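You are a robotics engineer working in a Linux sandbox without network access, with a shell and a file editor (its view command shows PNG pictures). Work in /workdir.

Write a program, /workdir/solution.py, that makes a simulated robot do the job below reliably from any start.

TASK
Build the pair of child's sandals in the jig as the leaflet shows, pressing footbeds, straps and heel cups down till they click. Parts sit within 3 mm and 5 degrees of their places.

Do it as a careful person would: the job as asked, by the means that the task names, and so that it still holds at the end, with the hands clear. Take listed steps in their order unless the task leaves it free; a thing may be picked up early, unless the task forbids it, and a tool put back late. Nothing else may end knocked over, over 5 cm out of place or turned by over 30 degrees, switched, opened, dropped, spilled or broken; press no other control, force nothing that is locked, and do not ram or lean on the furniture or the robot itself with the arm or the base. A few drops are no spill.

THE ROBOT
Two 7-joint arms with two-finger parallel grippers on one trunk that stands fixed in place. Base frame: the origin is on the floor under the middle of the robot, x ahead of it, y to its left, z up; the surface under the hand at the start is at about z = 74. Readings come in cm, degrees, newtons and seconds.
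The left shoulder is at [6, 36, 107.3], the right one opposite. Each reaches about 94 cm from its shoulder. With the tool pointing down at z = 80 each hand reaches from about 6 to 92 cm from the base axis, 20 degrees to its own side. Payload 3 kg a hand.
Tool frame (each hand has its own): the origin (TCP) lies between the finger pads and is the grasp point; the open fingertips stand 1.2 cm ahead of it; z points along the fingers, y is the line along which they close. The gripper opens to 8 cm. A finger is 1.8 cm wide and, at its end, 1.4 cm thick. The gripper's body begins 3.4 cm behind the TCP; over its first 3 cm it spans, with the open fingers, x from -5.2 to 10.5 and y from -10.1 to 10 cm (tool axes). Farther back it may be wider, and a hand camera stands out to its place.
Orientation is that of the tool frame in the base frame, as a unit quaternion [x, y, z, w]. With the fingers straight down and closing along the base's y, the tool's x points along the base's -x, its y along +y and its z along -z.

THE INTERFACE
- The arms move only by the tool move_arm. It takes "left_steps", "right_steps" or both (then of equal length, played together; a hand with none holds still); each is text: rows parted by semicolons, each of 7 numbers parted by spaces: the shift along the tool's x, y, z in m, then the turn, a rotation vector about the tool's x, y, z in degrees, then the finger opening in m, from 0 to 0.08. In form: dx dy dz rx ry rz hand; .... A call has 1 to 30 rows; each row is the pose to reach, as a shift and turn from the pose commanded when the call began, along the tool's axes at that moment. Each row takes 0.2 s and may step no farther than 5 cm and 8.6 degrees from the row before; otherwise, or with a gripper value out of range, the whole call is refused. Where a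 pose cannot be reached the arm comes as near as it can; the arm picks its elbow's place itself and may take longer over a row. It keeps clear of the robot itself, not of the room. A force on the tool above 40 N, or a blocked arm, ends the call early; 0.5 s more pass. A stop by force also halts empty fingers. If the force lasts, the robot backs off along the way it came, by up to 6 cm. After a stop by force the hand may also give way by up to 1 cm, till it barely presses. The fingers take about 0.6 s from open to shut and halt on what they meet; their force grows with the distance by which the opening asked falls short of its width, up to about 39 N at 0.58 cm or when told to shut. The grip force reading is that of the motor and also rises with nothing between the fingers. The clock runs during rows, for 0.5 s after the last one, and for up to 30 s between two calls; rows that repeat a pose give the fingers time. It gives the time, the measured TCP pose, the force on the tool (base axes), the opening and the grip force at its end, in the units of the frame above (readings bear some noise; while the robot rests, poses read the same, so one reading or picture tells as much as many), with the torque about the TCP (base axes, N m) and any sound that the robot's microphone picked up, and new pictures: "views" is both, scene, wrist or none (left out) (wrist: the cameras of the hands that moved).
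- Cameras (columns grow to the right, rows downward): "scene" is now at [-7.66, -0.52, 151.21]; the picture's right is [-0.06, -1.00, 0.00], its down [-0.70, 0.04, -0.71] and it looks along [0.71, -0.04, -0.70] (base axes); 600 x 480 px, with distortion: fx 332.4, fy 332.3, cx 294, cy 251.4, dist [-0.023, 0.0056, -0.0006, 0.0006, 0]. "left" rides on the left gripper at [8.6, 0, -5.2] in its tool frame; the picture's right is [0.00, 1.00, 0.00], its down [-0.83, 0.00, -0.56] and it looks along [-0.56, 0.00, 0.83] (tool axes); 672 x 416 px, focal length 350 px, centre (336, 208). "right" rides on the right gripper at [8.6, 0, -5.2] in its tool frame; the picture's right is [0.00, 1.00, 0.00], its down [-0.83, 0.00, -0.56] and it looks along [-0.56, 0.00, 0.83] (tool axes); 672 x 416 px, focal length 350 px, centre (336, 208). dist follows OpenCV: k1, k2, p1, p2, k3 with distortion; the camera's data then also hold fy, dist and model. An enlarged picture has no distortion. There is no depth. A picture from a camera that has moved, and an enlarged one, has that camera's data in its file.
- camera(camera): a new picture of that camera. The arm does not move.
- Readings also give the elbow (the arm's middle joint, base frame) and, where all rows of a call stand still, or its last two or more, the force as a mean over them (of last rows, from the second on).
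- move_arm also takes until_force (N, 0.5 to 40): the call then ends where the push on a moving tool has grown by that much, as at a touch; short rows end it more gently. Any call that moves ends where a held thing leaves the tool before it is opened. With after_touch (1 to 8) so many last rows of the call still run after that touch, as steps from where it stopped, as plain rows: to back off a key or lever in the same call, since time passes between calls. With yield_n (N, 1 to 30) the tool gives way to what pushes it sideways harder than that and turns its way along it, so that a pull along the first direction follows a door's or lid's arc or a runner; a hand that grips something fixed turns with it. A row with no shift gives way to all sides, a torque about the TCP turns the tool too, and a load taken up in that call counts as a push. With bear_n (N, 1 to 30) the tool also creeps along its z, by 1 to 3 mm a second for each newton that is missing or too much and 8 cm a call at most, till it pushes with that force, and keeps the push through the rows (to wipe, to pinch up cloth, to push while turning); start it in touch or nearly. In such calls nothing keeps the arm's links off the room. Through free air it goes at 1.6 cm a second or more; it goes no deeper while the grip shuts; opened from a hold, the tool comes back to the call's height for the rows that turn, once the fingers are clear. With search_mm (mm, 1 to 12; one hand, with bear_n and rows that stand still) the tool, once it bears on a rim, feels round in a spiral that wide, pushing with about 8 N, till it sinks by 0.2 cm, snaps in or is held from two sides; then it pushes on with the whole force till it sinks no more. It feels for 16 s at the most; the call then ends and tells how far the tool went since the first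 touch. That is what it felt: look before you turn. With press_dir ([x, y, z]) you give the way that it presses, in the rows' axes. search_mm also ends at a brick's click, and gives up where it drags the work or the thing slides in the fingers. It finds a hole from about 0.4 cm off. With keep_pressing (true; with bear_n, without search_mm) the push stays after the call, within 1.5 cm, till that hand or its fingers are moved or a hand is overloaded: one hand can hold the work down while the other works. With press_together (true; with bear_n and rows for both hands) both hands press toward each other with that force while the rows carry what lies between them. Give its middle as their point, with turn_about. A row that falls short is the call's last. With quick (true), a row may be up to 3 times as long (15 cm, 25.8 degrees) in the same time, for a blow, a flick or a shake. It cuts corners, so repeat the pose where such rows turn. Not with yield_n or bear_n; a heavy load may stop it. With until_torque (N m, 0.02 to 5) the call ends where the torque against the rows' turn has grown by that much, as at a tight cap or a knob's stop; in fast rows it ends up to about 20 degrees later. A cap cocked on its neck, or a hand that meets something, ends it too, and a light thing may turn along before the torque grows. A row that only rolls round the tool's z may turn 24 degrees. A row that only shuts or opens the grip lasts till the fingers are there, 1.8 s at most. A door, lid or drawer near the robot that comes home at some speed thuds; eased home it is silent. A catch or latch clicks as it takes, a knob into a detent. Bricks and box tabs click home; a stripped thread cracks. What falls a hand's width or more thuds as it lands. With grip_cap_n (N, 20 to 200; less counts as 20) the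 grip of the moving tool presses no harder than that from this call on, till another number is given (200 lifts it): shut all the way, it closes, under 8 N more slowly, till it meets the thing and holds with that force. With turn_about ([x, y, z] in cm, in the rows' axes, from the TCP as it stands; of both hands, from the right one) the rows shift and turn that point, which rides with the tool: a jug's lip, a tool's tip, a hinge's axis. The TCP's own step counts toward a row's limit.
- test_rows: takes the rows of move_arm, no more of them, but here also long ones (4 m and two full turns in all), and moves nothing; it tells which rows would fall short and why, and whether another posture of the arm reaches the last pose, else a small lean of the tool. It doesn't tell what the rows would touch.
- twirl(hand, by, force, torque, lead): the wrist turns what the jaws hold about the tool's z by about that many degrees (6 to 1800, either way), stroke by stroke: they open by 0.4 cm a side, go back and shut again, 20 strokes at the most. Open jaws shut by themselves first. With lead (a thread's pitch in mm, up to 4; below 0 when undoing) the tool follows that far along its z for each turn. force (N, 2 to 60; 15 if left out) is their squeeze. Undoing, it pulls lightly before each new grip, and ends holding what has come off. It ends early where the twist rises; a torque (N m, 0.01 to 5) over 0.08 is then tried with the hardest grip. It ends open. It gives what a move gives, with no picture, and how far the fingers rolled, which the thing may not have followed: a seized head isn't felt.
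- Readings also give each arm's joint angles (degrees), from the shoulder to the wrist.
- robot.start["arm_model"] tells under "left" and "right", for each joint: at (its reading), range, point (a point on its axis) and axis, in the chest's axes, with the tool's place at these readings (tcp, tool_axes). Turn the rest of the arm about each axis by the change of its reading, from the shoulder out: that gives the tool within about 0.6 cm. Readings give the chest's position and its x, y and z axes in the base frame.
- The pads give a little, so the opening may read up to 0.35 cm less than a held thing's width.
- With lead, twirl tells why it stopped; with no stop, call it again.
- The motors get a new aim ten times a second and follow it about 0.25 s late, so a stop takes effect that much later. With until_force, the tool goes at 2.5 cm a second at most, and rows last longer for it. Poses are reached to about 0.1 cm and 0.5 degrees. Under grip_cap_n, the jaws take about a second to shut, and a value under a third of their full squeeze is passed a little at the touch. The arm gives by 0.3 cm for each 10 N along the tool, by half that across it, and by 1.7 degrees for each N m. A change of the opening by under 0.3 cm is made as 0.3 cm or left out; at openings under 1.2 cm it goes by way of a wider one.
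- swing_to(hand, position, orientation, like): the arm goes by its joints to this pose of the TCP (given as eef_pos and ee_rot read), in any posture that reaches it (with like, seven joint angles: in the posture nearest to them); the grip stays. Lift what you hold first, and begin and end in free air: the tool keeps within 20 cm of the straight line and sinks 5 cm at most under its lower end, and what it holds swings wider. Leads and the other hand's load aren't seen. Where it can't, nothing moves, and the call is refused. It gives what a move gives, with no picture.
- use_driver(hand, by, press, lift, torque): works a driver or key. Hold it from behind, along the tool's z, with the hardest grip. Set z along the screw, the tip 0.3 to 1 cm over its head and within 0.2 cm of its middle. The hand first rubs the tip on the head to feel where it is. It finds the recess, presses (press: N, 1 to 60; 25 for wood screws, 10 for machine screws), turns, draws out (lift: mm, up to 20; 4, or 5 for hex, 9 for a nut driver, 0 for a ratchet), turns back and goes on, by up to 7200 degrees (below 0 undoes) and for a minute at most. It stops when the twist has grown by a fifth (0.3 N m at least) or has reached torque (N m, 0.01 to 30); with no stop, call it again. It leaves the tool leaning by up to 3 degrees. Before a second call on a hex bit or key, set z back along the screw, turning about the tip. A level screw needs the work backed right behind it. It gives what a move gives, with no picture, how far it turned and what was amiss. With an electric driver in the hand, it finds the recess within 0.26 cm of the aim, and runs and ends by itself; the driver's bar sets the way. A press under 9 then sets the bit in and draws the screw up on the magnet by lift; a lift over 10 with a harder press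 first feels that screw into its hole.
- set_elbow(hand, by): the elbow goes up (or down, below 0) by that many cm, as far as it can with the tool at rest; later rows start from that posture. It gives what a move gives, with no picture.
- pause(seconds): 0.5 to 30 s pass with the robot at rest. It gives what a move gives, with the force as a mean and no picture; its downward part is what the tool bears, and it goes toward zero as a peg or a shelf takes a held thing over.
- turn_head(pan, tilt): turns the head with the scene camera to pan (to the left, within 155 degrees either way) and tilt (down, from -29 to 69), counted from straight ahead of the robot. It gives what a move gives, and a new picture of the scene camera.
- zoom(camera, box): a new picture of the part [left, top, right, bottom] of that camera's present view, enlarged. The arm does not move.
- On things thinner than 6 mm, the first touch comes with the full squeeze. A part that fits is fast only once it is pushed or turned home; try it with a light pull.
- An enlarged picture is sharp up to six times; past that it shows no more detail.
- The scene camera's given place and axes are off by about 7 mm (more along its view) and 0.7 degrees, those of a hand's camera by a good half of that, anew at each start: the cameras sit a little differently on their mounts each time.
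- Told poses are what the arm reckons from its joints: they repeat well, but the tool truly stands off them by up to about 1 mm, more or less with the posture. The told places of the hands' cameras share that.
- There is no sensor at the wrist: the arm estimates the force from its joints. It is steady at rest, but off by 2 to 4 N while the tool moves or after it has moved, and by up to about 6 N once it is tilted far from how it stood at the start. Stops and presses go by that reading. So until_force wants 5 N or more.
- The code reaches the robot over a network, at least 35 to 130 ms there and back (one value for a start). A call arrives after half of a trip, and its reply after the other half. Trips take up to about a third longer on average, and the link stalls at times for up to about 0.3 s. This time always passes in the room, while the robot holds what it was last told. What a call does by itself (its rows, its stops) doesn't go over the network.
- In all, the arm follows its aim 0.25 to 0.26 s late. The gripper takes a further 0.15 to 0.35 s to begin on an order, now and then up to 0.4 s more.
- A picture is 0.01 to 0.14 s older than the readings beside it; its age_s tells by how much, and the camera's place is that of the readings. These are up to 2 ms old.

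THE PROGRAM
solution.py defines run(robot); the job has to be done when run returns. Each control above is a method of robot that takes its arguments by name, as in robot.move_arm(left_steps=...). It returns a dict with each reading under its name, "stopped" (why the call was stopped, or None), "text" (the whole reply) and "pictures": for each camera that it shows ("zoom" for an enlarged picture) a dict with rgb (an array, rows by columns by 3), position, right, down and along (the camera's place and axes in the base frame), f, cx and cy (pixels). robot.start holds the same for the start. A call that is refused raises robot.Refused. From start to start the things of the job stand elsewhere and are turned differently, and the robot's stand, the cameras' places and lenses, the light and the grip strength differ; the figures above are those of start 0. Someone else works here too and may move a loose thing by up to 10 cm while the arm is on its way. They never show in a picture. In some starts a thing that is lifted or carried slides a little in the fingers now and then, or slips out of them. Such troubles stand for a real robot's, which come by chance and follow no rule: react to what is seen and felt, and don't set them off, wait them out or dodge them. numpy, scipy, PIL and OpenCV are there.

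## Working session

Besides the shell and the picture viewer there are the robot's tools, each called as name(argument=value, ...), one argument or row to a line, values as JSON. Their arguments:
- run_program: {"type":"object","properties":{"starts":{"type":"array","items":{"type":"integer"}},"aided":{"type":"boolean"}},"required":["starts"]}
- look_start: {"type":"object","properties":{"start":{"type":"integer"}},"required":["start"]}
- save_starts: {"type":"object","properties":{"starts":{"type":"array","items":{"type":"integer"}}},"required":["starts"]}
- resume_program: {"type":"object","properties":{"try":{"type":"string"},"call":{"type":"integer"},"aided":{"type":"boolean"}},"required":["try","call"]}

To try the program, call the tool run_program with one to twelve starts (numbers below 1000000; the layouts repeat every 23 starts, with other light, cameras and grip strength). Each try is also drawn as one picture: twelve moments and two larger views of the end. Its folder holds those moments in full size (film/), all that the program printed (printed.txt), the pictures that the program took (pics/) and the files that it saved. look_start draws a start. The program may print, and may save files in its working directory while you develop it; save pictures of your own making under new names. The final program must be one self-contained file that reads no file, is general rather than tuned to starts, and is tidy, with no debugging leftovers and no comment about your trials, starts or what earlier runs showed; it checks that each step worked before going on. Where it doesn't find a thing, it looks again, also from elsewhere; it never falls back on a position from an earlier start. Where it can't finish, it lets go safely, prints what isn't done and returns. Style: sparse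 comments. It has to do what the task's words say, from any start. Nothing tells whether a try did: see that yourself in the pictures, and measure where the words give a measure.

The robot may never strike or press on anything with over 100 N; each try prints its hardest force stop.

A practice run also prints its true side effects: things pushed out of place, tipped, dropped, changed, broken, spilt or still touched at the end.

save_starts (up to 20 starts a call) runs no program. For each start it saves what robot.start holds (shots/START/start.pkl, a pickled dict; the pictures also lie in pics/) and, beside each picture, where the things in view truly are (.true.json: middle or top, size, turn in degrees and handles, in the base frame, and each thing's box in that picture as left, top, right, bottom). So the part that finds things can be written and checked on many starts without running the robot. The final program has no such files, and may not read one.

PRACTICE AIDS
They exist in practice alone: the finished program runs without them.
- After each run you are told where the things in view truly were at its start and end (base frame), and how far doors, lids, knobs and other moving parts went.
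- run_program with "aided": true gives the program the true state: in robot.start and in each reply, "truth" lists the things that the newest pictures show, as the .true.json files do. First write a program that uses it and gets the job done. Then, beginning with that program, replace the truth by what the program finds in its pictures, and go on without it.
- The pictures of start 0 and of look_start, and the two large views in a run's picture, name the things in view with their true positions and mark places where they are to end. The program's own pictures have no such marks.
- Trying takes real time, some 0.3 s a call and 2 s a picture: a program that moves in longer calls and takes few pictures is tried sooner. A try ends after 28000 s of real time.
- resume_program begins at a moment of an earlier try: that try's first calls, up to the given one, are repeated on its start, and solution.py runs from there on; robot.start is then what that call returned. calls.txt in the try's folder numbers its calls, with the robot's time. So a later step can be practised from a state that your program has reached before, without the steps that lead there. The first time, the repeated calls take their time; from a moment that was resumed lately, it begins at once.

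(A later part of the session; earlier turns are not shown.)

```bash
cd /workdir && sed -n 1,620p dev/core.py
```

```text
"""Builds a pair of sandals in their jig. Lengths are in cm, angles in degrees, poses 4 x 4."""
from collections import Counter, namedtuple
from contextlib import suppress
from copy import copy
from itertools import product

import cv2
import numpy as np
from numpy.linalg import inv, norm
from scipy.interpolate import CubicSpline
from scipy.ndimage import gaussian_filter1d
from scipy.optimize import least_squares
from scipy.spatial.distance import cdist
from scipy.spatial.transform import Rotation


class Trouble(Exception):
    """A step did not work."""


# ---------------------------------------------------------------- poses

def frame(x=0.0, y=0.0, z=0.0, yaw=0.0):
    c, s = np.cos(np.radians(yaw)), np.sin(np.radians(yaw))
    return np.array([[c, -s, 0, x], [s, c, 0, y], [0, 0, 1, z], [0, 0, 0, 1]])


def twist(six):
    pose = frame(*six[:3])
    pose[:3, :3] = cv2.Rodrigues(np.radians(np.array(six[3:], float)))[0]
    return pose


def untwist(pose):
    return np.r_[pose[:3, 3], Rotation.from_matrix(pose[:3, :3]).as_rotvec(degrees=True)]


def pitch(angle):
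    return twist([0, 0, 0, 0, angle, 0])


def apply(pose, points):
    return points @ pose[:3, :3].T + pose[:3, 3]


def raised(pose, by):
    return frame(z=by) @ pose


def heading(pose):
    return np.degrees(np.arctan2(pose[1, 0], pose[0, 0]))


def slant(pose):
    return np.degrees(np.arccos(np.clip(pose[2, 2], -1, 1)))


def upright(pose, z):
    return frame(*pose[:2, 3], z, heading(pose))


def wrap(angle, middle=0.0):
    return (angle - middle + 180) % 360 - 180 + middle


def apart(a, b):
    """Distance and angle between two poses."""
    six = untwist(inv(a) @ b)
    return norm(six[:3]), norm(six[3:])


TABLE = 74.0
DOWN = np.diag([-1.0, 1, -1, 1])


def tool_pose(place, yaw=0.0, tilt=0.0, spin=0.0):
    """Fingers down, leaning ahead by tilt; a spin of 180 puts the camera on the far side."""
    return frame(*place, yaw) @ pitch(-tilt) @ frame(yaw=spin) @ DOWN


def lean_and_spin(tool):
    axis = np.cross([0, 0, -1], tool[:3, 2])
    lean = axis / (norm(axis) + 1e-12) * np.degrees(np.arctan2(norm(axis), -tool[2, 2]))
    return lean, heading(twist([0, 0, 0, *-lean]) @ tool @ DOWN)


# ---------------------------------------------------------------- shapes
# A shape is a union of convex pieces, x toward the toe, z up from its foot.

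class Shape:
    """The pieces show its colour; the extras only take up room."""

    def __init__(self, name, colour, pieces, faces=(), lines=(), turns=(0,), extras=()):
        self.name, self.colour, self.pieces = name, colour, list(pieces)
        self.faces, self.lines = faces, lines
        self.turns = [frame(yaw=turn) for turn in turns]
        self.solid = self.pieces + list(extras)
        self.points = np.vstack(self.solid)
        self.middle = (np.vstack(self.pieces).min(0) + np.vstack(self.pieces).max(0)) / 2
        self.radius = norm(self.points - self.middle, axis=1).max()
        self.height = self.points[:, 2].max()
        self.flat = self.height < self.radius / 4

    def above(self, z):
        """What shows of it when it is sunk that deep."""
        pieces = [np.maximum(piece, [-np.inf, -np.inf, z]) for piece in self.pieces if piece[:, 2].max() > z - 0.05]
        return Shape(self.name, self.colour, pieces, self.faces)


def level(flat, z):
    return np.c_[flat, np.full(len(flat), z)]


def disc(x, y, radius, z, count=32):
    turn = np.arange(count) * 2 * np.pi / count
    return level(np.c_[x + radius * np.cos(turn), y + radius * np.sin(turn)], z)


def oblong(x, y, length, width, z):
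    return level(np.array([[-1, -1], [1, -1], [1, 1], [-1, 1]]) * [length / 2, width / 2] + [x, y], z)


def block(xs, ys, zs):
    return np.array(list(product(xs, ys, zs)), float)


def post(x, y, *rings):
    return np.vstack([disc(x, y, radius, z, 12 if radius < 0.5 else 32) for radius, z in rings])


LEFT_SOLE = [
    (8.03, -0.07), (7.79, 0.99), (7.18, 1.9), (6.22, 2.6), (4.88, 3.05), (3.19, 3.23), (1.47, 3.2),
    (-0.36, 3.05), (-2.29, 2.86), (-4.13, 2.77), (-5.91, 2.62), (-6.86, 2.33), (-7.61, 1.7),
    (-7.98, 0.95), (-8.08, -0.27), (-7.9, -1.19), (-7.29, -2.02), (-6.4, -2.48), (-4.97, -2.66),
    (-3.26, -2.69), (-1.41, -2.79), (0.37, -2.98), (2.15, -3.15), (3.85, -3.14), (5.56, -2.99),
    (6.67, -2.6), (7.44, -1.98), (7.92, -1.04)]
PINS = [(7.23, 2.6), (7.44, -2.75), (3.6, 3.67), (3.57, -3.64), (-5.95, 3.12), (-5.92, -3.1), (-8.57, 0)]
BOARD, OUTSOLE, POCKET, FOOTBED, TAB = 0.8, 1.0, 0.4, 1.2, 0.84
SLOT = FOOTBED - TAB
HEEL, CUP, INSTEP, TOE, SPACING = -5.2, -5.3, -0.6, 3.6, 5.2


def sole_outline(side, inset=0.0):
    """Anticlockwise from the toe; side is 1 for the left foot and -1 for the right."""
    knots = np.array(LEFT_SOLE + LEFT_SOLE[:1])
    curve = CubicSpline(np.arange(len(knots)), knots, bc_type="periodic")
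    at = side * np.arange(112) / 4
    along = curve(at, 1) / norm(curve(at, 1), axis=1, keepdims=True)
    return (curve(at) + inset * along[:, ::-1] * [-1, 1]) * [1, side]


def sole_slices(side, *rings):
    stack = np.stack([level(sole_outline(side, inset), z) for z, inset in rings], 1)
    cuts = [0, 22, 25, 28, 31, 34, 37, 40, 56]
    return [stack[np.r_[a:b + 1, -b:1 - a]].reshape(-1, 3) for a, b in zip(cuts, cuts[1:])]


def outsole_shape(side, foot):
    peg = post(6.3, 0, (0.35, OUTSOLE), (0.3, 1.6))
    return Shape(foot + " outsole", "white", sole_slices(side, (OUTSOLE - 0.02, 0), (OUTSOLE, 0)),
                 [disc(HEEL, 0, 1.335, OUTSOLE)[::-1]], extras=sole_slices(side, (0, 0), (OUTSOLE, 0)) + [peg])


def footbed_shape(side, foot):
    holes = [disc(HEEL, 0, 1.035, FOOTBED), oblong(-7.45, 0, 0.37, 1.07, FOOTBED)]
    for x, y, length in (TOE, 2.5, 1.67), (INSTEP, 2.255, 1.67), (CUP, 2.1, 0.87):
        holes += [oblong(x, sign * y, length, 0.37, FOOTBED) for sign in (1, -1)]
    return Shape(foot + " footbed", "yellow", sole_slices(side, (0, 0), (1.07, 0), (FOOTBED, 0.13)),
                 [hole[::-1] for hole in holes])


def tab(x, y, length, yaw=0):
    rings = [oblong(0, 0, length - 0.15, 0.09, 0)] + [oblong(0, 0, length, 0.305, z) for z in (0.19, TAB)]
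    return apply(frame(x, y, 0, yaw), np.vstack(rings))


def arch(half, rise, leg, power, width):
    """A rounded band over a superellipse that rises in z from z = 0, on two straight legs."""
    turn = np.linspace(0, np.pi, 17)
    path = np.c_[half * np.sign(np.cos(turn)) * abs(np.cos(turn)) ** (2 / power),
                 rise * abs(np.sin(turn)) ** (2 / power)]
    path = np.vstack([[half, -leg], path, [-half, -leg]])
    out = np.gradient(path, axis=0)[:, ::-1] * [1, -1]
    out[:2], out[-2:] = [1, 0], [-1, 0]
    out /= norm(out, axis=1, keepdims=True)
    section = np.vstack([block((width / 2 - a, a - width / 2), (b, -b), (0,))
                         for a, b in ((0, 0.03), (0.035, 0.11), (0.12, 0.146))])
    rings = [np.c_[section[:, 0], at + section[:, 1:2] * normal] for at, normal in zip(path, out)]
    return [np.vstack(pair) for pair in zip(rings, rings[1:])]


def strap_shape(name, colour, span, rise, top, extras=()):
    band = [piece + [0, 0, top - rise] for piece in arch(span - 0.035, rise, top - rise - TAB, 2.28, 2.29)]
    return Shape(name, colour, band + [tab(0, y, 1.6) for y in (span, -span)], turns=(0, 180), extras=extras)


def cup_shape():
    wall = [apply(frame(0.035, 0, (3.4 + TAB) / 2) @ pitch(-90), piece)
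            for piece in arch(2.095, 2.19, 0.66, 2.17, 3.4 - TAB)]
    return Shape("heel cup", "purple", wall + [tab(0, 2.1, 0.8), tab(0, -2.1, 0.8), tab(-2.15, 0, 1.0, 90)])


def jig_shape():
    corners = [disc(x, y, 0.8, z, 16) for x in (9.35, -9.38) for y in (9.77, -9.77) for z in (-0.03, -BOARD)]
    lines = [level(sole_outline(side, 0.065) + [0, side * SPACING], 0) for side in (1, -1)]
    pins = [post(x, side * (y + SPACING), (0.4, 0), (0.4, 0.5), (0.25, 0.8)) for side in (1, -1) for x, y in PINS]
    return Shape("jig", "wood", [np.vstack(corners)], lines=lines, extras=pins)


JIG = jig_shape()
FEET = {1: "left", -1: "right"}
OUTSOLES = {side: outsole_shape(side, foot) for side, foot in FEET.items()}
FOOTBEDS = {side: footbed_shape(side, foot) for side, foot in FEET.items()}
PAD = Shape("heel pad", "blue", [post(0, 0, (1.19, 0), (1.3, 0.11), (1.3, 0.37)),
                                 post(0, 0, (1.0, 0.37), (1.0, 1.35), (0.82, 1.6))], turns=range(0, 360, 15))
TOE_STRAP = strap_shape("toe strap", "pink", 2.5, 2.19, 3.41, [post(0, 0, (0.95, 3.4), (0.95, 3.75))])
INSTEP_STRAP = strap_shape("instep strap", "teal", 2.255, 3.1, 4.61)
STRAPS = (TOE_STRAP, INSTEP_STRAP)
HEEL_CUP = cup_shape()
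LEAFLET = Shape("leaflet", "white",
                [block((z / 2, 19.3 - z / 5), (-21, 21), (z, z + 0.5)) for z in np.arange(0, 26.5, 0.5)])

# One step of the leaflet: its part for each foot, the step whose part takes it, its seat on that
# part, how deep it goes in, where and with what opening it is pressed if it clicks, how high
# above its foot the fingertips hold it and where along it they may do so.
Step = namedtuple("Step", "shapes base seat depth presses tips stations")
ALONG_SOLE = (-1.5, -2.5, -3.5, -4.5, -5.5, -0.5, 0.5, 1.5, 2.5, 3.5, 4.5)
ACROSS_BAND = (0, 0.35, -0.35)
SOLE, BED = 0, 2


def both(shape):
    return dict.fromkeys(FEET, shape)


STEPS = [
    Step(OUTSOLES, None, frame(), 0.8, (), (0.22,), ALONG_SOLE),
    Step(both(PAD), SOLE, frame(HEEL, 0, OUTSOLE - POCKET), POCKET, (), (0.62, 0.85, -0.3, -1.2), ACROSS_BAND),
    Step(FOOTBEDS, SOLE, frame(0, 0, OUTSOLE), FOOTBED, ((0, 0), (-2.5, 0), (3, 0)), (0.25,), ALONG_SOLE),
    Step(both(TOE_STRAP), BED, frame(TOE, 0, SLOT), TAB, ((0, 0),), (1.1, 1.45, 1.8, 0.6), ACROSS_BAND),
    Step(both(INSTEP_STRAP), BED, frame(INSTEP, 0, SLOT), TAB, ((0, 0),), (1.05, 1.4, 2.0, 2.65), ACROSS_BAND),
    Step(both(HEEL_CUP), BED, frame(CUP, 0, SLOT), TAB, ((-0.7, 2.6),), (1.5, 1.9, 1.1, 0.6), (-0.3, 0.1, -0.8)),
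]
KINDS = [list(dict.fromkeys(step.shapes.values())) for step in STEPS]


def title(index, side):
    return "the %s %s" % (FEET[side], STEPS[index].shapes[side].name.split(FEET[side] + " ")[-1])


class Thing:
    def __init__(self, shape, pose, quality=1.0):
        self.shape, self.pose, self.quality = shape, pose, quality

    @property
    def middle(self):
        return apply(self.pose, self.shape.middle)

    @property
    def points(self):
        return apply(self.pose, self.shape.points)

    @property
    def solid(self):
        return [apply(self.pose, piece) for piece in self.shape.solid]


class Load(Thing):
    """A part in the fingers, with its pose in the tool frame and the width of foam that gives between them."""

    def __init__(self, shape, pose, width, source):
        super().__init__(shape, pose)
        self.width, self.source, self.bias = width, source, 0.0

    def squeeze(self, arm):
        return min(1.0, (arm.width + 0.06) / self.width + self.bias) if self.width else 1.0


# ---------------------------------------------------------------- the gripper, in its tool frame

CAMERA = np.array([[0, -0.827, -0.562, 8.6], [1, 0, 0, 0], [0, -0.562, 0.827, -5.28], [0, 0, 0, 1]])


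def fingers(opening):
    tip = block((-0.9, 0.9), (0, 1.4), (-0.6, 1.2))
    shank = np.vstack([block((-1, 1), (0.7, 1.5), (-0.6,)), block((-1.1, 1.1), (1.0, 2.7), (-2.6, -3.4))])
    return [(piece + [0, opening / 2, 0]) * [1, sign, 1] for piece in (tip, shank) for sign in (1, -1)]


def finger_points(opening, closed):
    ys = np.linspace(closed / 2, opening / 2 + 1.4, 7)
    half = np.vstack([block(np.linspace(-0.9, 0.9, 5), ys, (1.2, -0.6)),
                      block((-1.1, 0, 1.1), (opening / 2 + 2.1,), (-1.5,)),
                      block((-1.1, 0, 1.1), (opening / 2 + 2.7,), (-2.5,))])
    return np.vstack([half, half * [1, -1, 1]])


BODY = np.vstack([block((-2.3, 0, 2.3), np.linspace(-10, 10, 15), (-3.4,)),
                  block((-3.2, 3.2), np.linspace(-10.3, 10.3, 9), (-6.5, -10)),
                  block((-5.2, -3.6), (-1.7, 0, 1.7), (-4.7, -8.5)),
                  *[block((x,), (-1.7, 0, 1.7), (z,)) for x, z in ((9.6, -4.4), (7.6, -5.8), (11, -6.5), (5, -8))],
                  *[disc(0, 0, 6, z, 12) for z in (-13, -20, -28)]])
HAND = np.vstack([finger_points(8, 0), BODY])
PALM = [block((-2.6, 2.6), (-10.3, 10.3), (-3.4, -10)), block((5, 11), (-1.7, 1.7), (-4.4, -8))]


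def hidden(points, eye):
    """The share of the points that the palm hides from the eye."""
    rays = points + np.linspace(0, 1, 60)[:, None, None] * (eye - points)
    return np.any([((rays > box.min(0)) & (rays < box.max(0))).all(2) for box in PALM], axis=(0, 1)).mean()


def grips(step, shape):
    """Ways to hold a part by its sides: cost, the tool's pose on it, its width there and whether the hold is firm."""
    ways = []
    for station, (rank, tip) in product(step.stations, enumerate(step.tips)):
        near = shape.points[abs(shape.points[:, 0] - station) < (0.9 if shape.flat else 1.6)]
        cost = 8 * abs(station - step.stations[0]) / shape.radius + 1.5 * rank ** 2
        for tilt, spin in product(range(-50, 51, 5) if shape.flat else range(-180, 180, 5), (0, 180)):
            span = near[(near[:, 2] > tip - 0.2) | (abs(tilt) > 80), 1]
            lift = 0.9 * (abs(np.cos(np.radians(tilt))) + abs(np.sin(np.radians(tilt))))
            centre = (station, (span.max() + span.min()) / 2, tip + lift)
            ways.append((cost, tool_pose(centre, 0, tilt, spin) @ frame(z=-0.3), np.ptp(span),
                         shape not in STRAPS or tip < 1.2))
    return [np.array(column) for column in zip(*ways)]


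def pinches(shape):
    """Ways to hold a strap or cup by its wall."""
    ways = []
    for piece in shape.pieces:
        if piece[:, 2].min() > TAB / 2:
            along, _, normal = np.linalg.svd(piece - piece.mean(0))[2]
            wall = frame(*piece.mean(0))
            wall[:3, :3] = np.stack([along, normal, np.cross(along, normal)], 1)
            for tilt, spin, (cost, short) in product(range(0, 360, 15), (0, 180), ((0, 0.9), (2, 1.4))):
                ways.append((cost, wall @ tool_pose((0, 0, 0), 0, tilt, spin) @ frame(z=-short), WALL_ROOM, False))
    return [np.array(column) for column in zip(*ways)]


WALL_ROOM = 1.7
GRIPS = {shape: grips(step, shape) for step, shapes in zip(STEPS, KINDS) for shape in shapes}
PINCHES = {shape: pinches(shape) for shape in (*STRAPS, HEEL_CUP)}


def lean_cost(down):
    """The cost of a tool whose fingers point down by that share."""
    lean = np.degrees(np.arccos(np.clip(down, -1, 1)))
    return np.where(lean < 62, (lean / 14) ** 2, np.inf)


def turn_cost(source, poses):
    cosine = ((poses[:, :3, :3] * source[:3, :3]).sum((1, 2)) - 1) / 2
    return (np.degrees(np.arccos(np.clip(cosine, -1, 1))) / 80) ** 3


# ---------------------------------------------------------------- seeing

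# Log red/green and log blue/green of each material, counted from neutral grey.
COLOURS = {"white": (0.0, 0.0), "table": (-0.15, 0.15), "blue": (-0.72, 0.35), "teal": (-0.68, 0.0),
           "pink": (0.27, 0.03), "purple": (0.16, 0.37), "yellow": (0.05, -0.38), "wood": (0.27, -0.48)}
# The mix of red, green and blue in which a sole's top stands out most.
CONTRAST = {"white": (0, 0.5, 0.5), "yellow": (1, 0.5, -0.5)}
OUTLINE, FACE, LINE = range(3)
Fit = namedtuple("Fit", "pose quality support information squeeze")


def chroma(rgb):
    logs = np.log(rgb + 6)
    return np.stack([logs[..., 0] - logs[..., 1], logs[..., 2] - logs[..., 1]], -1)


def colour_cast(rgb):
    """The camera's tint, judged by the table top."""
    smooth = cv2.blur(rgb.astype(np.float32), (5, 5))[::3, ::3]
    hues = chroma(smooth[smooth[..., 1] > 40]) - COLOURS["table"]
    cast = np.zeros(2)
    for radius in 0.16, 0.1, 0.06, 0.04:
        near = hues[norm(hues - cast, axis=1) < radius]
        if len(near) > 50:
            cast = np.median(near, axis=0)
    return cast


def fill(canvas, corners, value=1):
    hull = cv2.convexHull(np.clip(corners, -2e4, 2e4).astype(np.float32))
    cv2.fillConvexPoly(canvas, np.round(hull * 16).astype(np.int32), value, shift=4)


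def grown(mask, pixels):
    size = 2 * max(1, int(round(pixels))) + 1
    return cv2.dilate(mask, cv2.getStructuringElement(cv2.MORPH_ELLIPSE, (size, size)))


def lookup(image, uv, outside=0):
    col, row = np.round(uv).astype(int).T
    inside = (col >= 0) & (col < image.shape[1]) & (row >= 0) & (row < image.shape[0])
    return np.where(inside, image[row * inside, col * inside], outside)


class Shot:
    """A picture of a hand's camera."""

    def __init__(self, picture, arm):
        self.rgb = picture["rgb"].astype(np.float32)
        self.f, self.centre = picture["f"], np.array([picture["cx"], picture["cy"]])
        self.told = frame(*picture["position"])
        axes = np.stack([picture["right"], picture["down"], picture["along"]], 1)
        self.told[:3, :3] = Rotation.from_matrix(axes).as_matrix()
        self.camera = self.told @ arm.mount
        self.view = inv(self.camera)
        self.cast = arm.cast
        self.blind = self.cover([apply(arm.pose, piece) for piece in fingers(arm.width)], 0.016 * self.f)
        self.classes = {}

    def project(self, points):
        seen = apply(self.view, points)
        return self.centre + self.f * seen[..., :2] / np.maximum(seen[..., 2:], 0.5)

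    def scale(self, point):
        return self.f / max(apply(self.view, point)[2], 1)

    def ray(self, uv):
        return self.camera[:3, :3] @ [*(uv - self.centre) / self.f, 1]

    def ground(self, uv, z):
        ray = self.ray(uv)
        return self.camera[:3, 3] + ray * (z - self.camera[2, 3]) / min(ray[2], -0.05)

    def cover(self, pieces, margin=0):
        mask = np.zeros(self.rgb.shape[:2], np.uint8)
        for piece in pieces:
            if apply(self.view, piece)[:, 2].max() > 1:
                fill(mask, self.project(piece))
        return grown(mask, margin) if margin else mask

    def without(self, things):
        """The same picture with these things blanked out."""
        shot = copy(self)
        shot.blind = self.blind | self.cover([piece for thing in things for piece in thing.solid], 4)
        return shot

    def likeness(self, rgb):
        hue = chroma(rgb) - self.cast.astype(np.float32)
        weights = {}
        for name, pure in COLOURS.items():
            pure = np.float32(pure)
            share = np.clip(hue @ pure / (pure @ pure + 1e-9), 0.62, 1.6)
            weights[name] = np.exp(-((hue - share[..., None] * pure) ** 2).sum(-1) / 0.006) + 1e-30
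        total = sum(weights.values())
        weights["white"] *= rgb[..., 1] > 70
        return {name: weight / total for name, weight in weights.items()}

    def mask(self, colour):
        if not self.classes:
            self.classes.update(self.likeness(cv2.GaussianBlur(self.rgb, (0, 0), 0.9)))
        return np.uint8((self.classes[colour] > 0.5) & (self.blind == 0))

    def blobs(self, shape, z):
        """Patches of the shape's colour over the table, largest first, with their places at that height."""
        _, labels, stats, middles = cv2.connectedComponentsWithStats(
            cv2.morphologyEx(self.mask(shape.colour), cv2.MORPH_CLOSE, np.ones((3, 3))))
        for label in np.argsort(-stats[1:, 4])[:6] + 1:
            spot = self.ground(middles[label], z)
            area = (self.scale(spot) * shape.radius) ** 2
            if 0.12 * area < stats[label, 4] < 9 * area and 45 < spot[0] < 105 and -70 < spot[1] < 60:
                blob = np.uint8(labels == label)
                ring = (grown(blob, min(15, self.scale(spot))) > blob) & (self.blind == 0)
                if sum(self.mask(colour)[ring].sum() for colour in ("table", "wood", "yellow")) > 0.3 * ring.sum():
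                    yield blob, spot

    def edges(self, shape, pose, spacing):
        """Points on the shape's visible edges, with their outward normals in the picture and their kind."""
        canvas = np.zeros(2 * np.array(self.rgb.shape[:2]), np.uint8)
        loops = [(face, FACE) for face in shape.faces] + [(line, LINE) for line in shape.lines]
        for piece in shape.pieces:
            uv = self.project(apply(pose, piece))
            loops.append((piece[cv2.convexHull(uv.astype(np.float32), returnPoints=False)[:, 0]], OUTLINE))
            fill(canvas, 2 * uv + 0.5)
        rows = [np.zeros((0, 6))]
        for loop, kind in loops:
            uv = self.project(apply(pose, loop))
            run = np.roll(uv, -1, 0) - uv
            length = norm(run, axis=1) + 1e-9
            marks = np.r_[0, np.cumsum(length)]
            at = np.arange(spacing / 2, marks[-1], max(spacing, marks[-1] / 600))
            i = np.searchsorted(marks, at) - 1
            part = ((at - marks[i]) / length[i])[:, None]
            normal = run[i, ::-1] / length[i, None] * ([1, -1] if kind == OUTLINE else [-1, 1])
            points = loop[i] + (np.roll(loop, -1, 0)[i] - loop[i]) * part
            rows.append(np.c_[points, normal, np.full(len(i), kind)])
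        points, normal, kind = np.split(np.vstack(rows), [3, 5], axis=1)
        uv, kind = self.project(apply(pose, points)), kind[:, 0]
        keep = (lookup(self.blind, uv + 3 * normal, 1) == 0) & (lookup(self.blind, uv - 3 * normal, 1) == 0)
        for out in 1.2, 3.5:
            keep &= (kind != OUTLINE) | (lookup(canvas, 2 * (uv + out * normal) + 0.5) == 0)
        return points[keep], normal[keep], kind[keep]

    def search(self, shape, uv, normal, kind, reach, scale):
        """How far along each normal the edge lies in the picture, and whether there is one."""
        step = 0.5 if reach < 8 else 1.0
        count = int(reach / step) + 1
        offsets = np.arange(-count - 8, count + 9) * step
        spots = (uv[:, None] + normal[:, None] * offsets[:, None]).astype(np.float32)
        side = (normal[:, None, ::-1] * [1, -1]).astype(np.float32)
        strip = sum(cv2.remap(self.rgb, spots + k * side, None, cv2.INTER_LINEAR,
                              borderMode=cv2.BORDER_REPLICATE) for k in (-1, 0, 1)) / 3
        slope = gaussian_filter1d(strip, 0.8 / step, axis=1, order=1) / step
        like = gaussian_filter1d(self.likeness(strip)[shape.colour], 0.7 / step, axis=1)
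        span = int(2 / step)
        # Gloss hides the colour, so very near its expected place any edge counts.
        gate = np.clip(np.roll(like, span, 1) - np.roll(like, -span, 1), 0.27 * (reach < 0.1 * scale), 1)
        score = gate * np.sqrt(norm(slope, axis=2) + (reach > 6) * 3) / 0.6
        if shape.faces:
            top = (kind == FACE) | (shape.colour == "white")
            score[top] = -(slope @ np.float32(CONTRAST[shape.colour]))[top] / 1.5
        if shape.lines:
            ridge = gaussian_filter1d(np.log(strip[..., 0] + 10), 1 / step, axis=1, order=2) / step ** 2
            score[kind == LINE] = ridge[kind == LINE] / 0.02
        score, offsets = score[:, 8:-8], offsets[8:-8]
        best = (score * (1 - 0.3 * abs(offsets) / offsets[-1]))[:, 1:-1].argmax(1) + 1
        before, peak, after = (score[np.arange(len(best)), best + k] for k in (-1, 0, 1))
        shift = 0.5 * (before - after) / np.minimum(before - 2 * peak + after, -1e-6)
        return offsets[best] + step * np.clip(shift, -1.5, 1.5), (peak > 1) & (abs(shift) < 2)

    def measure(self, shape, poses, reach, stage):
        """One row for each edge point of the first pose, in units of the picture's noise.

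        A row holds the point's slopes toward the other poses, its offset to the edge in the
        picture, whether that was found, the offset that counts as a hit and its length of edge.
        """
        scale = self.scale(apply(poses[0], shape.middle))
        spacing, window = np.clip(0.1 * scale, 1.5, 5), 2.5 * max(1, reach * scale / 2.5) ** stage
        points, normal, kind = self.edges(shape, poses[0], spacing)
        if not len(points):
            return np.zeros((0, len(poses) + 3))
        uv = self.project(apply(poses[0], points))
        offset, found = self.search(shape, uv, normal, kind, window, scale)
        found &= (kind != FACE) | (window < max(2.6, 0.3 * scale))
        slopes = [((self.project(apply(pose, points)) - uv) * normal).sum(1) / 1e-3 for pose in poses[1:]]
        noise = max(0.4, 0.012 * scale)
        self._uv = uv  #DBG
        return np.c_[np.transpose([*slopes, offset]) / noise, found,
                     np.tile([max(0.7, 0.035 * scale) / noise, spacing / scale], (len(uv), 1))]

    def match(self, shape, blob, z, turns):
        """Poses with the middle at that height, best those whose silhouette covers the blob and little else."""
        rows, cols = np.nonzero(blob)
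        spot = self.ground(np.array([cols.mean(), rows.mean()]), z)
        scale = self.scale(spot)
        shrink = min(1, 32 / (shape.radius * scale))
        half = int(1.4 * shape.radius * scale * shrink) + 4
        votes = cv2.resize(np.float32(blob * 2.0 - 1) * (self.blind == 0), None, fx=shrink, fy=shrink,
                           interpolation=cv2.INTER_AREA)
        votes = np.pad(votes, half)
        left, top = int(cols.min() * shrink), int(rows.min() * shrink)
        votes = votes[top:int(rows.max() * shrink) + 2 * half + 2, left:int(cols.max() * shrink) + 2 * half + 2]
        cuts = np.cumsum([len(piece) for piece in shape.pieces])[:-1]

        def attempt(spot, turn):
            pose = frame(*spot) @ turn @ frame(*-shape.middle)
            uv = (self.project(apply(pose, np.vstack(shape.pieces))) - self.project(spot)) * shrink + half
            inside = np.zeros((2 * half + 1, 2 * half + 1), np.uint8)
            for corners in np.split(uv, cuts):
                fill(inside, corners)
            kernel = np.float32(2 * inside) - grown(inside, 3)
            _, score, _, at = cv2.minMaxLoc(cv2.matchTemplate(votes, kernel / abs(kernel).sum(), cv2.TM_CCORR))
            there = self.ground((np.add(at, (left, top)) + 0.5) / shrink - 0.5, z)
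            return score, frame(*there - spot) @ pose, there, turn

        rough = sorted((attempt(spot, turn) for turn in turns), key=lambda tried: -tried[0])
        return sorted((attempt(*tried[2:])[:2] for tried in rough[:8]), key=lambda tried: -tried[0])

    def framed(self, thing):
        return lookup(np.ones_like(self.blind), self.project(thing.points)).mean()

    def shows(self, thing):
        """The share of the thing's silhouette that has its colour; None where much is out of sight."""
        inside = self.cover([apply(thing.pose, piece) for piece in thing.shape.pieces]) > 0
        free = inside & (self.blind == 0)
        if self.framed(thing) < 0.7 or free.sum() <= 0.7 * inside.sum():
            return None
        return self.mask(thing.shape.colour)[free].mean()

    def detect(self, shapes, floor):
        """All things of these shapes, which look alike, that stand upright on the floor."""
        shape, things = shapes[0], []
        turns = [frame(yaw=yaw) for yaw in np.arange(0, 360 / len(shape.turns), 7.5 if shape.flat else 15)]
        for blob, _ in self.blobs(shape, floor + shape.middle[2]):
            size = blob.sum()
            for _ in range(2):
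                score, pose = self.match(shape, blob, floor + shape.middle[2], turns)[0]
                if score < 0.3:
                    break
                fits = [Thing(s, *fit([self], s, pose, (1, 1, 0.15, 0.2, 0.2, 15), 0.8)[:2]) for s in shapes]
                thing = max(fits, key=lambda t: t.quality)
                thing.pose = upright(thing.pose, floor)
                if thing.quality > (0.65 if shape.flat else 0.5) and self.framed(thing) > (0.5 if shape.flat else 0.75):
                    things.append(thing)
                blob[self.cover(thing.solid, 3) > 0] = 0
                if blob.sum() < 0.3 * size:
                    break
        return things


def fit(shots, shape, pose, spread, reach, pivot=None, squeeze=(1.0, 1e-4)):
    """Moves the shape onto its edges in the pictures, which may lie as far off as the reach.

    spread is the leeway of its six freedoms in the pivot's axes; squeeze is its scale along
    the pivot's y, with the leeway of that.
    """
    pivot = pose if pivot is None else pivot
    state, prior = np.zeros(7), np.diag(np.array([*spread, squeeze[1]], float) ** -2)

    def drawn(state):
        return pivot @ twist(state[:6]) @ np.diag([1, squeeze[0] + state[6], 1, 1]) @ inv(pivot) @ pose

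    for stage in np.linspace(1, 0, 5):
        poses = [drawn(state + step) for step in np.vstack([np.zeros(7), 1e-3 * np.eye(7)])]
        parts = [shot.measure(shape, poses, max(reach, 0.25) if len(shots) > 1 else reach,
```

```bash
cd /workdir && sed -n 620,1130p dev/core.py
```

```text
        parts = [shot.measure(shape, poses, max(reach, 0.25) if len(shots) > 1 else reach,
                              max(stage, 0.3 * (len(shots) > 1))) for shot in shots]
        rows = np.vstack(parts)
        slopes, (offset, found, hit, length) = rows[:, :7], rows[:, 7:].T
        if len(rows) < 25 or found.sum() < 15:
            return Fit(pose, 0.0, 0.0, prior, squeeze[0])
        change = np.zeros(7)
        for _ in range(8):
            miss = slopes @ change - offset
            noise = max(1, 1.5 * np.median(abs(miss[found > 0])))
            weight = found / (noise ** 2 + miss ** 2) * min(1, 120 / found.sum())
            information = slopes.T @ (slopes * weight[:, None]) + prior
            change -= np.linalg.solve(information, slopes.T @ (weight * miss) + prior @ (state + change))
        state = state + change
    good = found * (abs(miss) < hit * len(shots))
    overlays(shots, shape, parts, good)  #DBG
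    return Fit(pivot @ twist(state[:6]) @ inv(pivot) @ pose, good.mean(), good @ length, information,
               squeeze[0] + state[6])


def refit(shots, shape, pose, first, shifts, spread, pivot, squeeze):
    """The first fit, unless one that begins at these shifts in the pivot's axes is clearly better."""
    best, mark = first, 1.15 * first.support
    for shift in shifts:
        if best.quality > 0.87:
            break
        found = fit(shots, shape, pivot @ shift @ inv(pivot) @ pose, spread, 0.45, pivot @ shift, squeeze)
        distance, angle = apart(pivot, found.pose @ inv(pose) @ pivot)
        merit = found.support * (1 - 0.08 * distance - 0.003 * angle)
        if distance < 2.5 and merit > mark and found.quality > first.quality + 0.15:
            best, mark = found, merit
    return best


def crossing(shots, blobs):
    """The point nearest to the lines of sight to the middles of the blobs."""
    rays = [shot.ray(np.mean(np.nonzero(blob), axis=1)[::-1]) for shot, blob in zip(shots, blobs)]
    across = [np.eye(3) - np.outer(ray, ray) / (ray @ ray) for ray in rays]
    return np.linalg.lstsq(sum(across), sum(a @ shot.camera[:3, 3] for a, shot in zip(across, shots)), rcond=None)[0]


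# ---------------------------------------------------------------- free space

class Relief:
    """Height map of the table with the things on it."""
    CELL, CORNER, SIZE = 0.2, np.array([30.0, -75.0]), (750, 500)

    def __init__(self, floor, things):
        heights = np.full(self.SIZE, floor, np.float32)
        for piece in sorted((piece for thing in things for piece in thing.solid), key=lambda p: p[:, 2].max()):
            fill(heights, self.cells(piece), float(piece[:, 2].max()))
        self.maps = {0: heights}

    def cells(self, points):
        return (points[:, :2] - self.CORNER) / self.CELL

    def gap(self, points, margin):
        """How far the points stay above everything within the margin around them."""
        if margin not in self.maps:
            self.maps[margin] = grown(self.maps[0], margin / self.CELL)
        return (points[:, 2] - lookup(self.maps[margin], self.cells(points))).min()


# ---------------------------------------------------------------- moving

class Arm:
    def __init__(self, robot, side):
        self.robot, self.side, self.name = robot, side, FEET[side]
        self.shoulder = np.array(robot.start["chest position"]) + robot.start["arm_model"][self.name]["point"][0]
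        self.rest, self.mount = np.array([60, 39 * side, TABLE + 22]), np.eye(4)
        self.cast = colour_cast(robot.start["pictures"][self.name]["rgb"])
        self.read(robot.start)
        self.aim, self.moves, self.opening = self.pose, 1, min(self.width, 8.0)
        self.clicks, self.held, self.shunned = 0, None, []

    def call(self, control, **arguments):
        reply = getattr(self.robot, control)(**arguments)
        self.clicks += any(sound in str(reply.get("heard")) for sound in ("snap", "click"))
        if self.name + "_eef_pos" in reply:
            self.read(reply)
        return reply

    def read(self, reply):
        self.pose = frame(*reply[self.name + "_eef_pos"])
        self.pose[:3, :3] = Rotation.from_quat(reply[self.name + "_ee_rot"]).as_matrix()
        self.force = np.array(reply[self.name + "_force"])
        self.width = reply[self.name + "_width"]
        self.joints = reply[self.name + "_joint angles"]

    def roll(self, tool):
        """The spin that the wrist needs, counted from the plane of the arm."""
        out = tool[:2, 3] - self.shoulder[:2]
        bearing = np.degrees(np.arctan2(out[1], out[0]))
        return wrap(self.side * (lean_and_spin(tool)[1] - bearing), -45), bearing

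    def stretch(self, tool):
        """The least distance from the shoulder to the wrist."""
        out = tool[:3, 3] - 20.7 * tool[:3, 2] - self.shoulder
        along = out @ tool[:3, 2]
        return np.hypot(along, np.sqrt(out @ out - along ** 2) - 8.8)

    def strain(self, tool):
        stretch = self.stretch(tool)
        if stretch > 71.2:
            return np.inf
        roll = self.roll(tool)[0]
        if not -207 < roll < 115:
            return np.inf
        return (max(0, stretch - 68) ** 2 + (max(0, -185 - roll, roll - 90) / 8) ** 2 + abs(roll + 60) / 200
                + max(0, 34 - stretch) ** 2)

    def within_reach(self, tool):
        while self.stretch(tool) > 69.5:
            back = self.shoulder - tool[:3, 3]
            tool = frame(*back / norm(back)) @ tool
        return tool

    def line(self, start, goal, step=3.0):
        """Eased poses from start to goal, spinning the way that the wrist allows."""
        ends = []
        for tool in start, goal:
            roll, bearing = self.roll(tool)
            ends.append(np.r_[tool[:3, 3], lean_and_spin(tool)[0], self.side * roll + bearing])
        change = ends[1] - ends[0]
        count = int(max(norm(change[:3]) / step, (norm(change[3:6]) + abs(change[6])) / 5.4)) + 1
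        shares = np.arange(1, count + 1) / count
        return [twist(at[:6]) @ frame(yaw=at[6]) @ DOWN
                for at in ends[0] + np.outer(shares ** 2 * (3 - 2 * shares), change)]

    def play(self, poses, **options):
        """Runs through the poses; returns why it stopped short, if it did."""
        while poses:
            rows = []
            for pose in poses[:30]:
                row = untwist(inv(self.aim) @ pose)
                if norm(row[3:]) > 165:
                    break
                rows.append([*row[:3] / 100, *row[3:], self.opening / 100])
            text = "; ".join(" ".join("%.5f" % value for value in row) for row in rows)
            reply = self.call("move_arm", **{self.name + "_steps": text}, **options)
            if reply["stopped"]:
                self.aim, self.moves = self.pose, 0
                return reply["stopped"]
            self.aim, poses = poses[len(rows) - 1], poses[len(rows):]
        return None

    def settle(self):
        """In free air, lets the readings mend what is known of the commanded pose."""
        self.moves += 1
        miss = untwist(inv(self.aim) @ self.pose)
        self.aim = self.aim @ twist(miss * max(0.15, 1 / self.moves))

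    def move(self, *goals, opening=None, step=3.0):
        self.opening = self.opening if opening is None else min(opening, 8.0)
        poses = [self.aim]
        for goal in goals:
            poses += self.line(poses[-1], goal, step)
        stopped = self.play(poses[1:] + poses[-1:])
        if stopped:
            raise Trouble(stopped.split(";")[0])
        distance, angle = apart(self.pose, goals[-1])
        if distance > (0.6 if self.moves else 1.0) or angle > 2.5:
            dbg("short", pp(self.pose), pp(goals[-1]))  #DBG
            self.aim, self.moves = self.pose, 0
            raise Trouble("the %s hand fell short" % self.name)
        self.settle()

    def withdraw(self):
        self.move(raised(self.pose, 1.5), raised(self.pose, 8), step=1.5)

    def feel(self, goal, force, step=0.25):
        """Goes toward the goal till it is there or meets that force; tells whether it met it."""
        return bool(self.play(self.line(self.aim, goal, step) + [goal], until_force=force))

    def bear(self, poses, force, **options):
        """Runs through the poses while it presses straight down."""
        self.play(poses, bear_n=force, press_dir=(-self.aim[2, :3]).tolist(), **options)
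        self.aim, self.moves = self.pose, 0

    def push_home(self, goal, forces):
        """Presses down, harder each time, till something clicks."""
        clicks = self.clicks
        for force in forces:
            if self.clicks == clicks:
                self.feel(raised(goal, -2.6), force, 0.12)
                dbg("  pressed", force, self.pose[:3, 3] - goal[:3, 3], self.force)  #DBG

    def raise_elbow(self):
        if abs(self.joints[2]) > 25:
            with suppress(self.robot.Refused):
                self.call("set_elbow", hand=self.name, by=20)

    def grip(self, opening, force=20):
        self.opening = min(opening, 8.0)
        for _ in range(3):
            if not self.play([self.aim] * 3, grip_cap_n=force):
                break

    def holding(self):
        return self.held is not None and abs(self.width) >= 0.3 * self.held.width

    def steady(self):
        """Waits till the foam between the fingers has stopped giving."""
        for _ in range(6):
            width = self.width
            self.play([self.aim] * 2)
            if abs(self.width - width) < 0.04:
                break

    def look(self, points=None):
        """A picture, enlarged round the points if there are any."""
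        if points is not None:
            seen = apply(inv(self.pose @ CAMERA @ self.mount), points)
            uv = np.clip([336, 208] + 350 * seen[:, :2] / np.maximum(seen[:, 2:], 1), 0, [672, 416])
            low, high = np.maximum(uv.min(0) - 14, 0), np.minimum(uv.max(0) + 14, [672, 416])
            if (high - low).min() > 40 and ((high - low) / [672, 416]).max() < 0.9:
                reply = self.call("zoom", camera=self.name, box=[int(edge) for edge in (*low, *high)])
                return Shot(reply["pictures"]["zoom"], self)
        return Shot(self.call("camera", camera=self.name)["pictures"][self.name], self)


def padded(points, by):
    """The points, shifted by that much to all four sides."""
    return (points[:, None] + block((-by, by), (-by, by), (0,))).reshape(-1, 3)


# ---------------------------------------------------------------- the job

Plan = namedtuple("Plan", "cost arm grip width opening source goal")
NO_PLAN = Plan(np.inf, *[None] * 6)
# The hand, its place and its yaw for each look over the table.
LOOKOUTS = ((1, 60, 25, 0), (-1, 60, -32, 0), (-1, 58, -4, 0), (1, 52, 36, 0), (-1, 52, -42, 0),
            (1, 68, 28, -35), (-1, 68, -32, 35), (1, 48, 5, 0))
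SLIDES = [twist([x, 0, z, 0, turn, 0]) for turn in (0, 8, -8) for x, z in ((0, 0), (0, 0.6), (0.6, 0), (-0.6, 0))]
TUMBLES = [frame(yaw=yaw) @ twist([0, 0, 0, roll, 0, 0]) @ pitch(angle)
           for yaw, roll, angle in product(range(0, 360, 20), (0, 45, 90), range(0, 360, 30))]


class Job:
    def __init__(self, robot):
        self.arms = [Arm(robot, side) for side in FEET]
        self.troubles = (Trouble, robot.Refused)
        self.floor, self.room = TABLE, (-62, 56)
        self.jig = self.leaflet = self.field = None
        self.loose, self.placed = [], {}
        self.done, self.doubtful = set(), []
        self.waiting, self.swapped = {}, Counter()

    # ---- getting about

    def relief(self, *without, extra=()):
        things = [self.jig, self.leaflet, *self.loose, *self.placed.values(), *extra]
        return Relief(self.floor, [thing for thing in things if thing and thing not in without])

    def side_room(self, points):
        return min(self.room[1] - points[..., 1].max(), points[..., 1].min() - self.room[0])

    def use(self, arm):
        for other in self.arms:
            if other is not arm:
                self.park(other)
        arm.raise_elbow()

    def park(self, arm):
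        if norm(arm.pose[:3, 3] - arm.rest) > 2:
            flipped = arm.roll(arm.pose)[0] < -110
            self.travel(arm, tool_pose(arm.rest, spin=-160 * arm.side * flipped))

    def travel(self, arm, goal, opening=None):
        """Up, across and down, by a detour toward the robot where the direct way would go high."""
        relief = self.relief()
        points = np.vstack([finger_points(max(arm.width, opening or 0), 0), BODY])
        if arm.held:
            points = np.vstack([points, arm.held.points[::5]])
        start, routes = arm.aim, []
        for back, inward in (0, 0), (8, 0), (16, 0), (0, 1), (8, 1), (16, 1):
            stops = [start, goal]
            if back or inward:
                for end in start, goal:
                    x, y = end[:2, 3]
                    stops.insert(-1, frame(-np.clip(x - 52, 0, back), inward * (np.clip(y, -42, 38) - y)) @ end)
            way = [start] + [pose for a, b in zip(stops, stops[1:]) for pose in arm.line(a, b, 2)]
            swept = np.array([apply(pose, points) for pose in way])
            gaps = np.array([relief.gap(at, 1.5) for at in swept])
            cost = 0.4 * back + inward + 20 * max(0, -self.side_room(swept))
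            if gaps.min() < 1.2:
                cruise = max(pose[2, 3] + 1.8 - gap for pose, gap in zip(way, gaps))
                cost += max(0, cruise - min(start[2, 3], goal[2, 3]))
                stops = [start] + [raised(stop, max(0, cruise - stop[2, 3])) for stop in stops] + [goal]
            routes.append((cost, stops[1:]))
            if cost < 3:
                break
        arm.move(*min(routes, key=lambda route: route[0])[1], opening=opening, step=1.8 if arm.held else 3.2)

    def viewpoint(self, arm, target, distance, yaw, tilt, spin):
        """A tool pose whose camera looks at the target, as nearly as there is room and reach."""
        tool = tool_pose((0, 0, 0), yaw, tilt, spin)
        tool = arm.within_reach(frame(*target - apply(tool @ CAMERA, np.array([0, -0.08, 1]) * distance)) @ tool)
        ys, relief = apply(tool, HAND)[:, 1], self.relief()
        tool = frame(y=min(0, self.room[1] - 2 - ys.max()) + max(0, self.room[0] + 2 - ys.min())) @ tool
        while relief.gap(apply(tool, HAND), 1.5) < 2:
            tool = frame(-0.5, 0, 1) @ tool
        return tool

    def view_from(self, arm, *view):
        self.travel(arm, self.viewpoint(arm, *view), 8)

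    # ---- finding things

    def overview(self, side, x, y, yaw):
        arm = self.arms[side < 0]
        self.use(arm)
        self.travel(arm, arm.within_reach(tool_pose((x, y, self.floor + 26), yaw, 3)), 8)
        return arm.look()

    def find_jig(self):
        for lookout in (-1, 56, -5, 0), (1, 56, 10, 0), *LOOKOUTS:
            shot = self.overview(*lookout)
            for blob, _ in shot.blobs(JIG, self.floor + BOARD):
                turns = [frame(yaw=yaw) for yaw in range(-40, 41, 4)]
                _, pose = shot.match(JIG, blob, self.floor + BOARD / 2, turns)[0]
                found = fit([shot], JIG, pose, (1, 1, 0.5, 0.5, 0.5, 5), 1.0)
                if found.quality > 0.6:
                    self.jig = Thing(JIG, upright(found.pose, self.floor + BOARD))
                    self.room = (min(self.room[0], found.pose[1, 3] - 61), max(self.room[1], found.pose[1, 3] + 60))
                    dbg("jig", pp(found.pose), found.quality)  #DBG
                    return self.find_leaflet([shot])
        raise Trouble("the jig was not found")

    def find_leaflet(self, shots):
        """Finds the foot of the white card; unless that is seen, all the room behind the jig is kept clear."""
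        plane = self.jig.pose @ frame(z=-BOARD)
        xs, ys = np.arange(7, 32, 0.25), np.arange(-48, 48, 0.25)
        foot = np.zeros((10, 184), np.float32)
        foot[5:, 8:-8] = 1
        masks = [np.float32(shot.mask("white") * 2.0 - 1) * (shot.blind == 0) for shot in shots]
        best = (200, plane @ frame(11.5))
        for yaw in range(-25, 26):
            grid = apply(plane @ frame(yaw=yaw), block(xs, ys, (0,)))
            votes = sum(lookup(mask, shot.project(grid)) for mask, shot in zip(masks, shots))
            votes = np.float32(np.sign(votes)).reshape(len(xs), len(ys))
            score = cv2.matchTemplate(votes, foot, cv2.TM_CCORR)
            score -= cv2.matchTemplate(np.float32(votes > 0), 1 - foot, cv2.TM_CCORR)
            _, top, _, (col, row) = cv2.minMaxLoc(score)
            if top > best[0]:
                best = (top, plane @ frame(yaw=yaw) @ frame(xs[row] + 1.1, ys[col] + 22.9))
        dbg("leaflet", best[0], pp(best[1]), apply(best[1], np.array([9.65, 0, 0])))  #DBG
        self.leaflet = Thing(LEAFLET, best[1])

    def calibrate(self, arm):
        """Finds how the camera sits on its mount, from views of the jig all round; returns the table's height."""
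        self.use(arm)
        views = []
        for tilt, spin, distance, aside in ((10, 0, 29, 13), (10, 0, 29, -11), (0, 0, 20, 0), (12, 90, 24, 0),
                                            (12, 180, 21, 4), (28, 180, 26, -5)):
            try:
                self.view_from(arm, self.jig.pose[:3, 3] + [0, aside * arm.side, 0], distance,
                               heading(self.jig.pose), tilt, -arm.side * spin)
            except self.troubles:
                continue
            shot = arm.look(self.jig.points)
            found = fit([shot], JIG, self.jig.pose, (2, 2, 2, 2, 2, 3), 1.2)
            found = fit([shot], JIG, found.pose, (2, 2, 2, 2, 2, 3), 0.3)
            if found.quality < 0.85: dbg("  view", pp(found.pose), found.quality)  #DBG
            if found.quality > 0.55:
                doubt = inv(found.information)[:6, :6] + np.diag([0.03] * 3 + [0.04] * 3) ** 2
                views.append((shot.told, shot.view @ found.pose, np.linalg.cholesky(inv(doubt)).T))
        if len(views) < 3:
            raise Trouble("the %s camera did not see the jig well" % arm.name)

        def misses(x):
            seen = [weight @ untwist(inv(frame(*x[6:])) @ told @ twist(x[:6]) @ jig) for told, jig, weight in views]
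            return np.r_[np.concatenate(seen), x[:6] / 0.4, (x[8] - self.floor - BOARD) / 0.15]

        start = np.r_[np.zeros(6), self.jig.pose[:3, 3], heading(self.jig.pose)]
        x = least_squares(misses, start, loss="soft_l1", f_scale=2).x
        arm.mount, self.jig.pose = twist(x[:6]), frame(*x[6:])
        dbg("calibrated", arm.name, len(views), x, np.std(misses(x)))  #DBG
        return x[8] - BOARD

    def open_sides(self, index):
        return [side for side in FEET if (index, side) not in self.placed]

    def wanted(self, index):
        return list(dict.fromkeys(STEPS[index].shapes[side] for side in self.open_sides(index)))

    def lying(self, index):
        return [thing for thing in self.loose if thing.shape in KINDS[index]]

    def missing(self, index):
        shapes = Counter(STEPS[index].shapes[side] for side in self.open_sides(index))
        return list(shapes - Counter(thing.shape for thing in self.loose))

    def fallen(self, thing):
        return slant(thing.pose) > 0.5 or abs(thing.pose[2, 3] - self.floor) > 0.05

    def over_jig(self, thing):
        return (abs(apply(inv(self.jig.pose), thing.points)[:, :2]) < (9.6, 10)).all(1).any()

    def apart_from(self, shot, shape, things):
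        """The picture without the leaflet and without those of the things that look like the shape."""
        return shot.without([self.leaflet, *[thing for thing in things if thing.shape.colour == shape.colour]])

    def observe(self, shot):
        """Brings the list of loose parts up to date; returns those that this picture shows."""
        seen = []
        for index in range(len(STEPS)):
            shapes, old, keep = self.wanted(index), self.lying(index), []
            if not shapes:
                continue
            view = self.apart_from(shot, shapes[0], self.placed.values())
            fresh = [thing for thing in view.detect(shapes, self.floor) if not self.over_jig(thing)]
            for thing in filter(self.fallen, old):
                if fit([view], thing.shape, thing.pose, [0.15] * 3 + [1.5] * 3, 0.3).quality > 0.45:
                    fresh = [thing] + [other for other in fresh if norm(other.middle - thing.middle) > 2.5]
            for thing in sorted(fresh, key=lambda t: -t.quality) + old:
                twin = next((other for other in keep if norm(thing.middle - other.middle) < 2), None)
                if twin is None:
                    others = [other for other in [*self.loose, *self.placed.values()] if other not in old]
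                    share = 1 if thing in fresh else view.without(others).shows(thing)
                    if share is None or share > 0.4:
                        keep.append(thing)
                elif twin.shape is not thing.shape and twin.quality < min(0.8, thing.quality):
                    keep[keep.index(twin)] = thing
            keep = keep[:len(self.open_sides(index)) + 1]
            self.loose = [thing for thing in self.loose if thing not in old] + keep
            seen += [thing for thing in keep if thing in fresh]
        return seen

    def examine(self, index, spot):
        """Looks from three sides for a part that lies anyhow near the spot."""
        shapes, shots, blobs = self.wanted(index) or KINDS[index], [], []
        shape, known = shapes[0], [*self.placed.values(), *self.loose]
        arm = min(self.arms, key=lambda hand: norm(spot - hand.shoulder))
        self.use(arm)
        bearing = 0.6 * arm.roll(frame(*spot) @ DOWN)[1]
        for yaw, tilt, spin in (0, 22, 180), (45 * arm.side, 8, 0), (-45 * arm.side, 8, 0):
            try:
                self.view_from(arm, spot, 15 + 1.3 * shape.radius, bearing + yaw, tilt, spin)
            except self.troubles:
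                continue
            region = spot + block(*[(-shape.radius - 2.5, shape.radius + 2.5)] * 2, (-2, 2))
            shot = self.apart_from(arm.look(region), shape, known)
            blob = shot.mask(shape.colour) & shot.cover([region])
            patches = [patch for patch, at in shot.blobs(shape, spot[2]) if norm(at - spot) < shape.radius + 4]
            if patches:
                shots.append(shot)
                blobs.append(patches[0] | blob & grown(patches[0], shot.scale(spot)))
                middle = np.mean(np.nonzero(blobs[-1]), axis=1)[::-1]
                spot = crossing(shots, blobs) if len(shots) > 1 else shot.ground(middle, spot[2])
                spot[2] = np.clip(spot[2], self.floor + 0.5, self.floor + 7)
        turns = [frame(yaw=yaw) for yaw in range(0, 360, 6)] if shape.flat else TUMBLES
        found = []
        for shot, blob in zip(shots, blobs) if len(shots) > 1 else ():
            for (_, pose), kind in product(shot.match(shape, blob, spot[2], turns)[:2 if shape.flat else 8], shapes):
                for spread, reach in ((1, 1, 1, 15, 15, 15), 0.9), ((0.5, 0.5, 0.5, 8, 8, 8), 0.45):
                    result = fit(shots, kind, pose, spread, reach, pose @ frame(*kind.middle))
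                    pose = result.pose
                if apply(pose, kind.points)[:, 2].min() > self.floor - 0.5:
                    found.append((result.support * result.quality, Thing(kind, pose, result.quality)))
        _, thing = max(found, key=lambda pair: pair[0], default=(0, None))
        dbg("EXAMINED", shape.name, spot, len(shots), *((thing.shape.name, pp(thing.pose), thing.quality) if thing else ()), _n[0])  #DBG
        if thing:  #DBG
            for shot in shots: shot.__dict__.pop("_im", None); shot._root.__dict__.pop("_im", None)  #DBG
            fit(shots, thing.shape, thing.pose, [0.01] * 6, 0.2)  #DBG
        if thing and thing.quality > 0.4:
            if slant(thing.pose) < (1.2 if shape.flat else 6) and abs(thing.pose[2, 3] - self.floor) < 0.3:
                thing.pose = upright(thing.pose, self.floor)
            self.loose.append(thing)

    def examine_again(self, things, index):
        for thing in things:
            self.loose.remove(thing)
            self.examine(index, thing.middle)

    def survey(self, index):
        """Looks over the table, from more and more places, till the parts of this step are found."""
        self.examine_again([thing for thing in self.lying(index) if thing.quality == 0], index)
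        tried = []
        for lookout in LOOKOUTS:
            if not self.missing(index):
                break
            shot, known = self.overview(*lookout), self.lying(index)
            self.observe(shot)
            self.examine_again([thing for thing in self.lying(index)
                                if all(norm(thing.middle - other.middle) > 1.5 for other in known)], index)
            for shape in self.missing(index)[:1]:
                rest = self.apart_from(shot, shape, [*self.placed.values(), *self.loose])
                for _, spot in rest.blobs(shape, self.floor + 1.5):
                    if abs(spot[1] - self.jig.pose[1, 3]) < 54 and all(norm(spot - other) > 3 for other in tried):
                        tried.append(spot)
                        self.examine(index, spot)
                        break

    # ---- planning

    def seat(self, index, side):
        step = STEPS[index]
        if step.base is None:
            return self.jig.pose @ frame(0, side * SPACING)
        return self.placed[step.base, side].pose @ step.seat

    def home(self, index, side):
        """The seat as it is with the sandal in the very middle of its place."""
        step = STEPS[index]
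        return self.seat(index, side) if step.base is None else self.home(step.base, side) @ step.seat

    def stance(self, arm, relief, poses, grip, width, opening, source=None):
        """The least cost of holding a part at one of these poses, and that pose."""
        best, poses = (np.inf, None), np.reshape(poses, (-1, 4, 4))
        tools = poses @ grip
```

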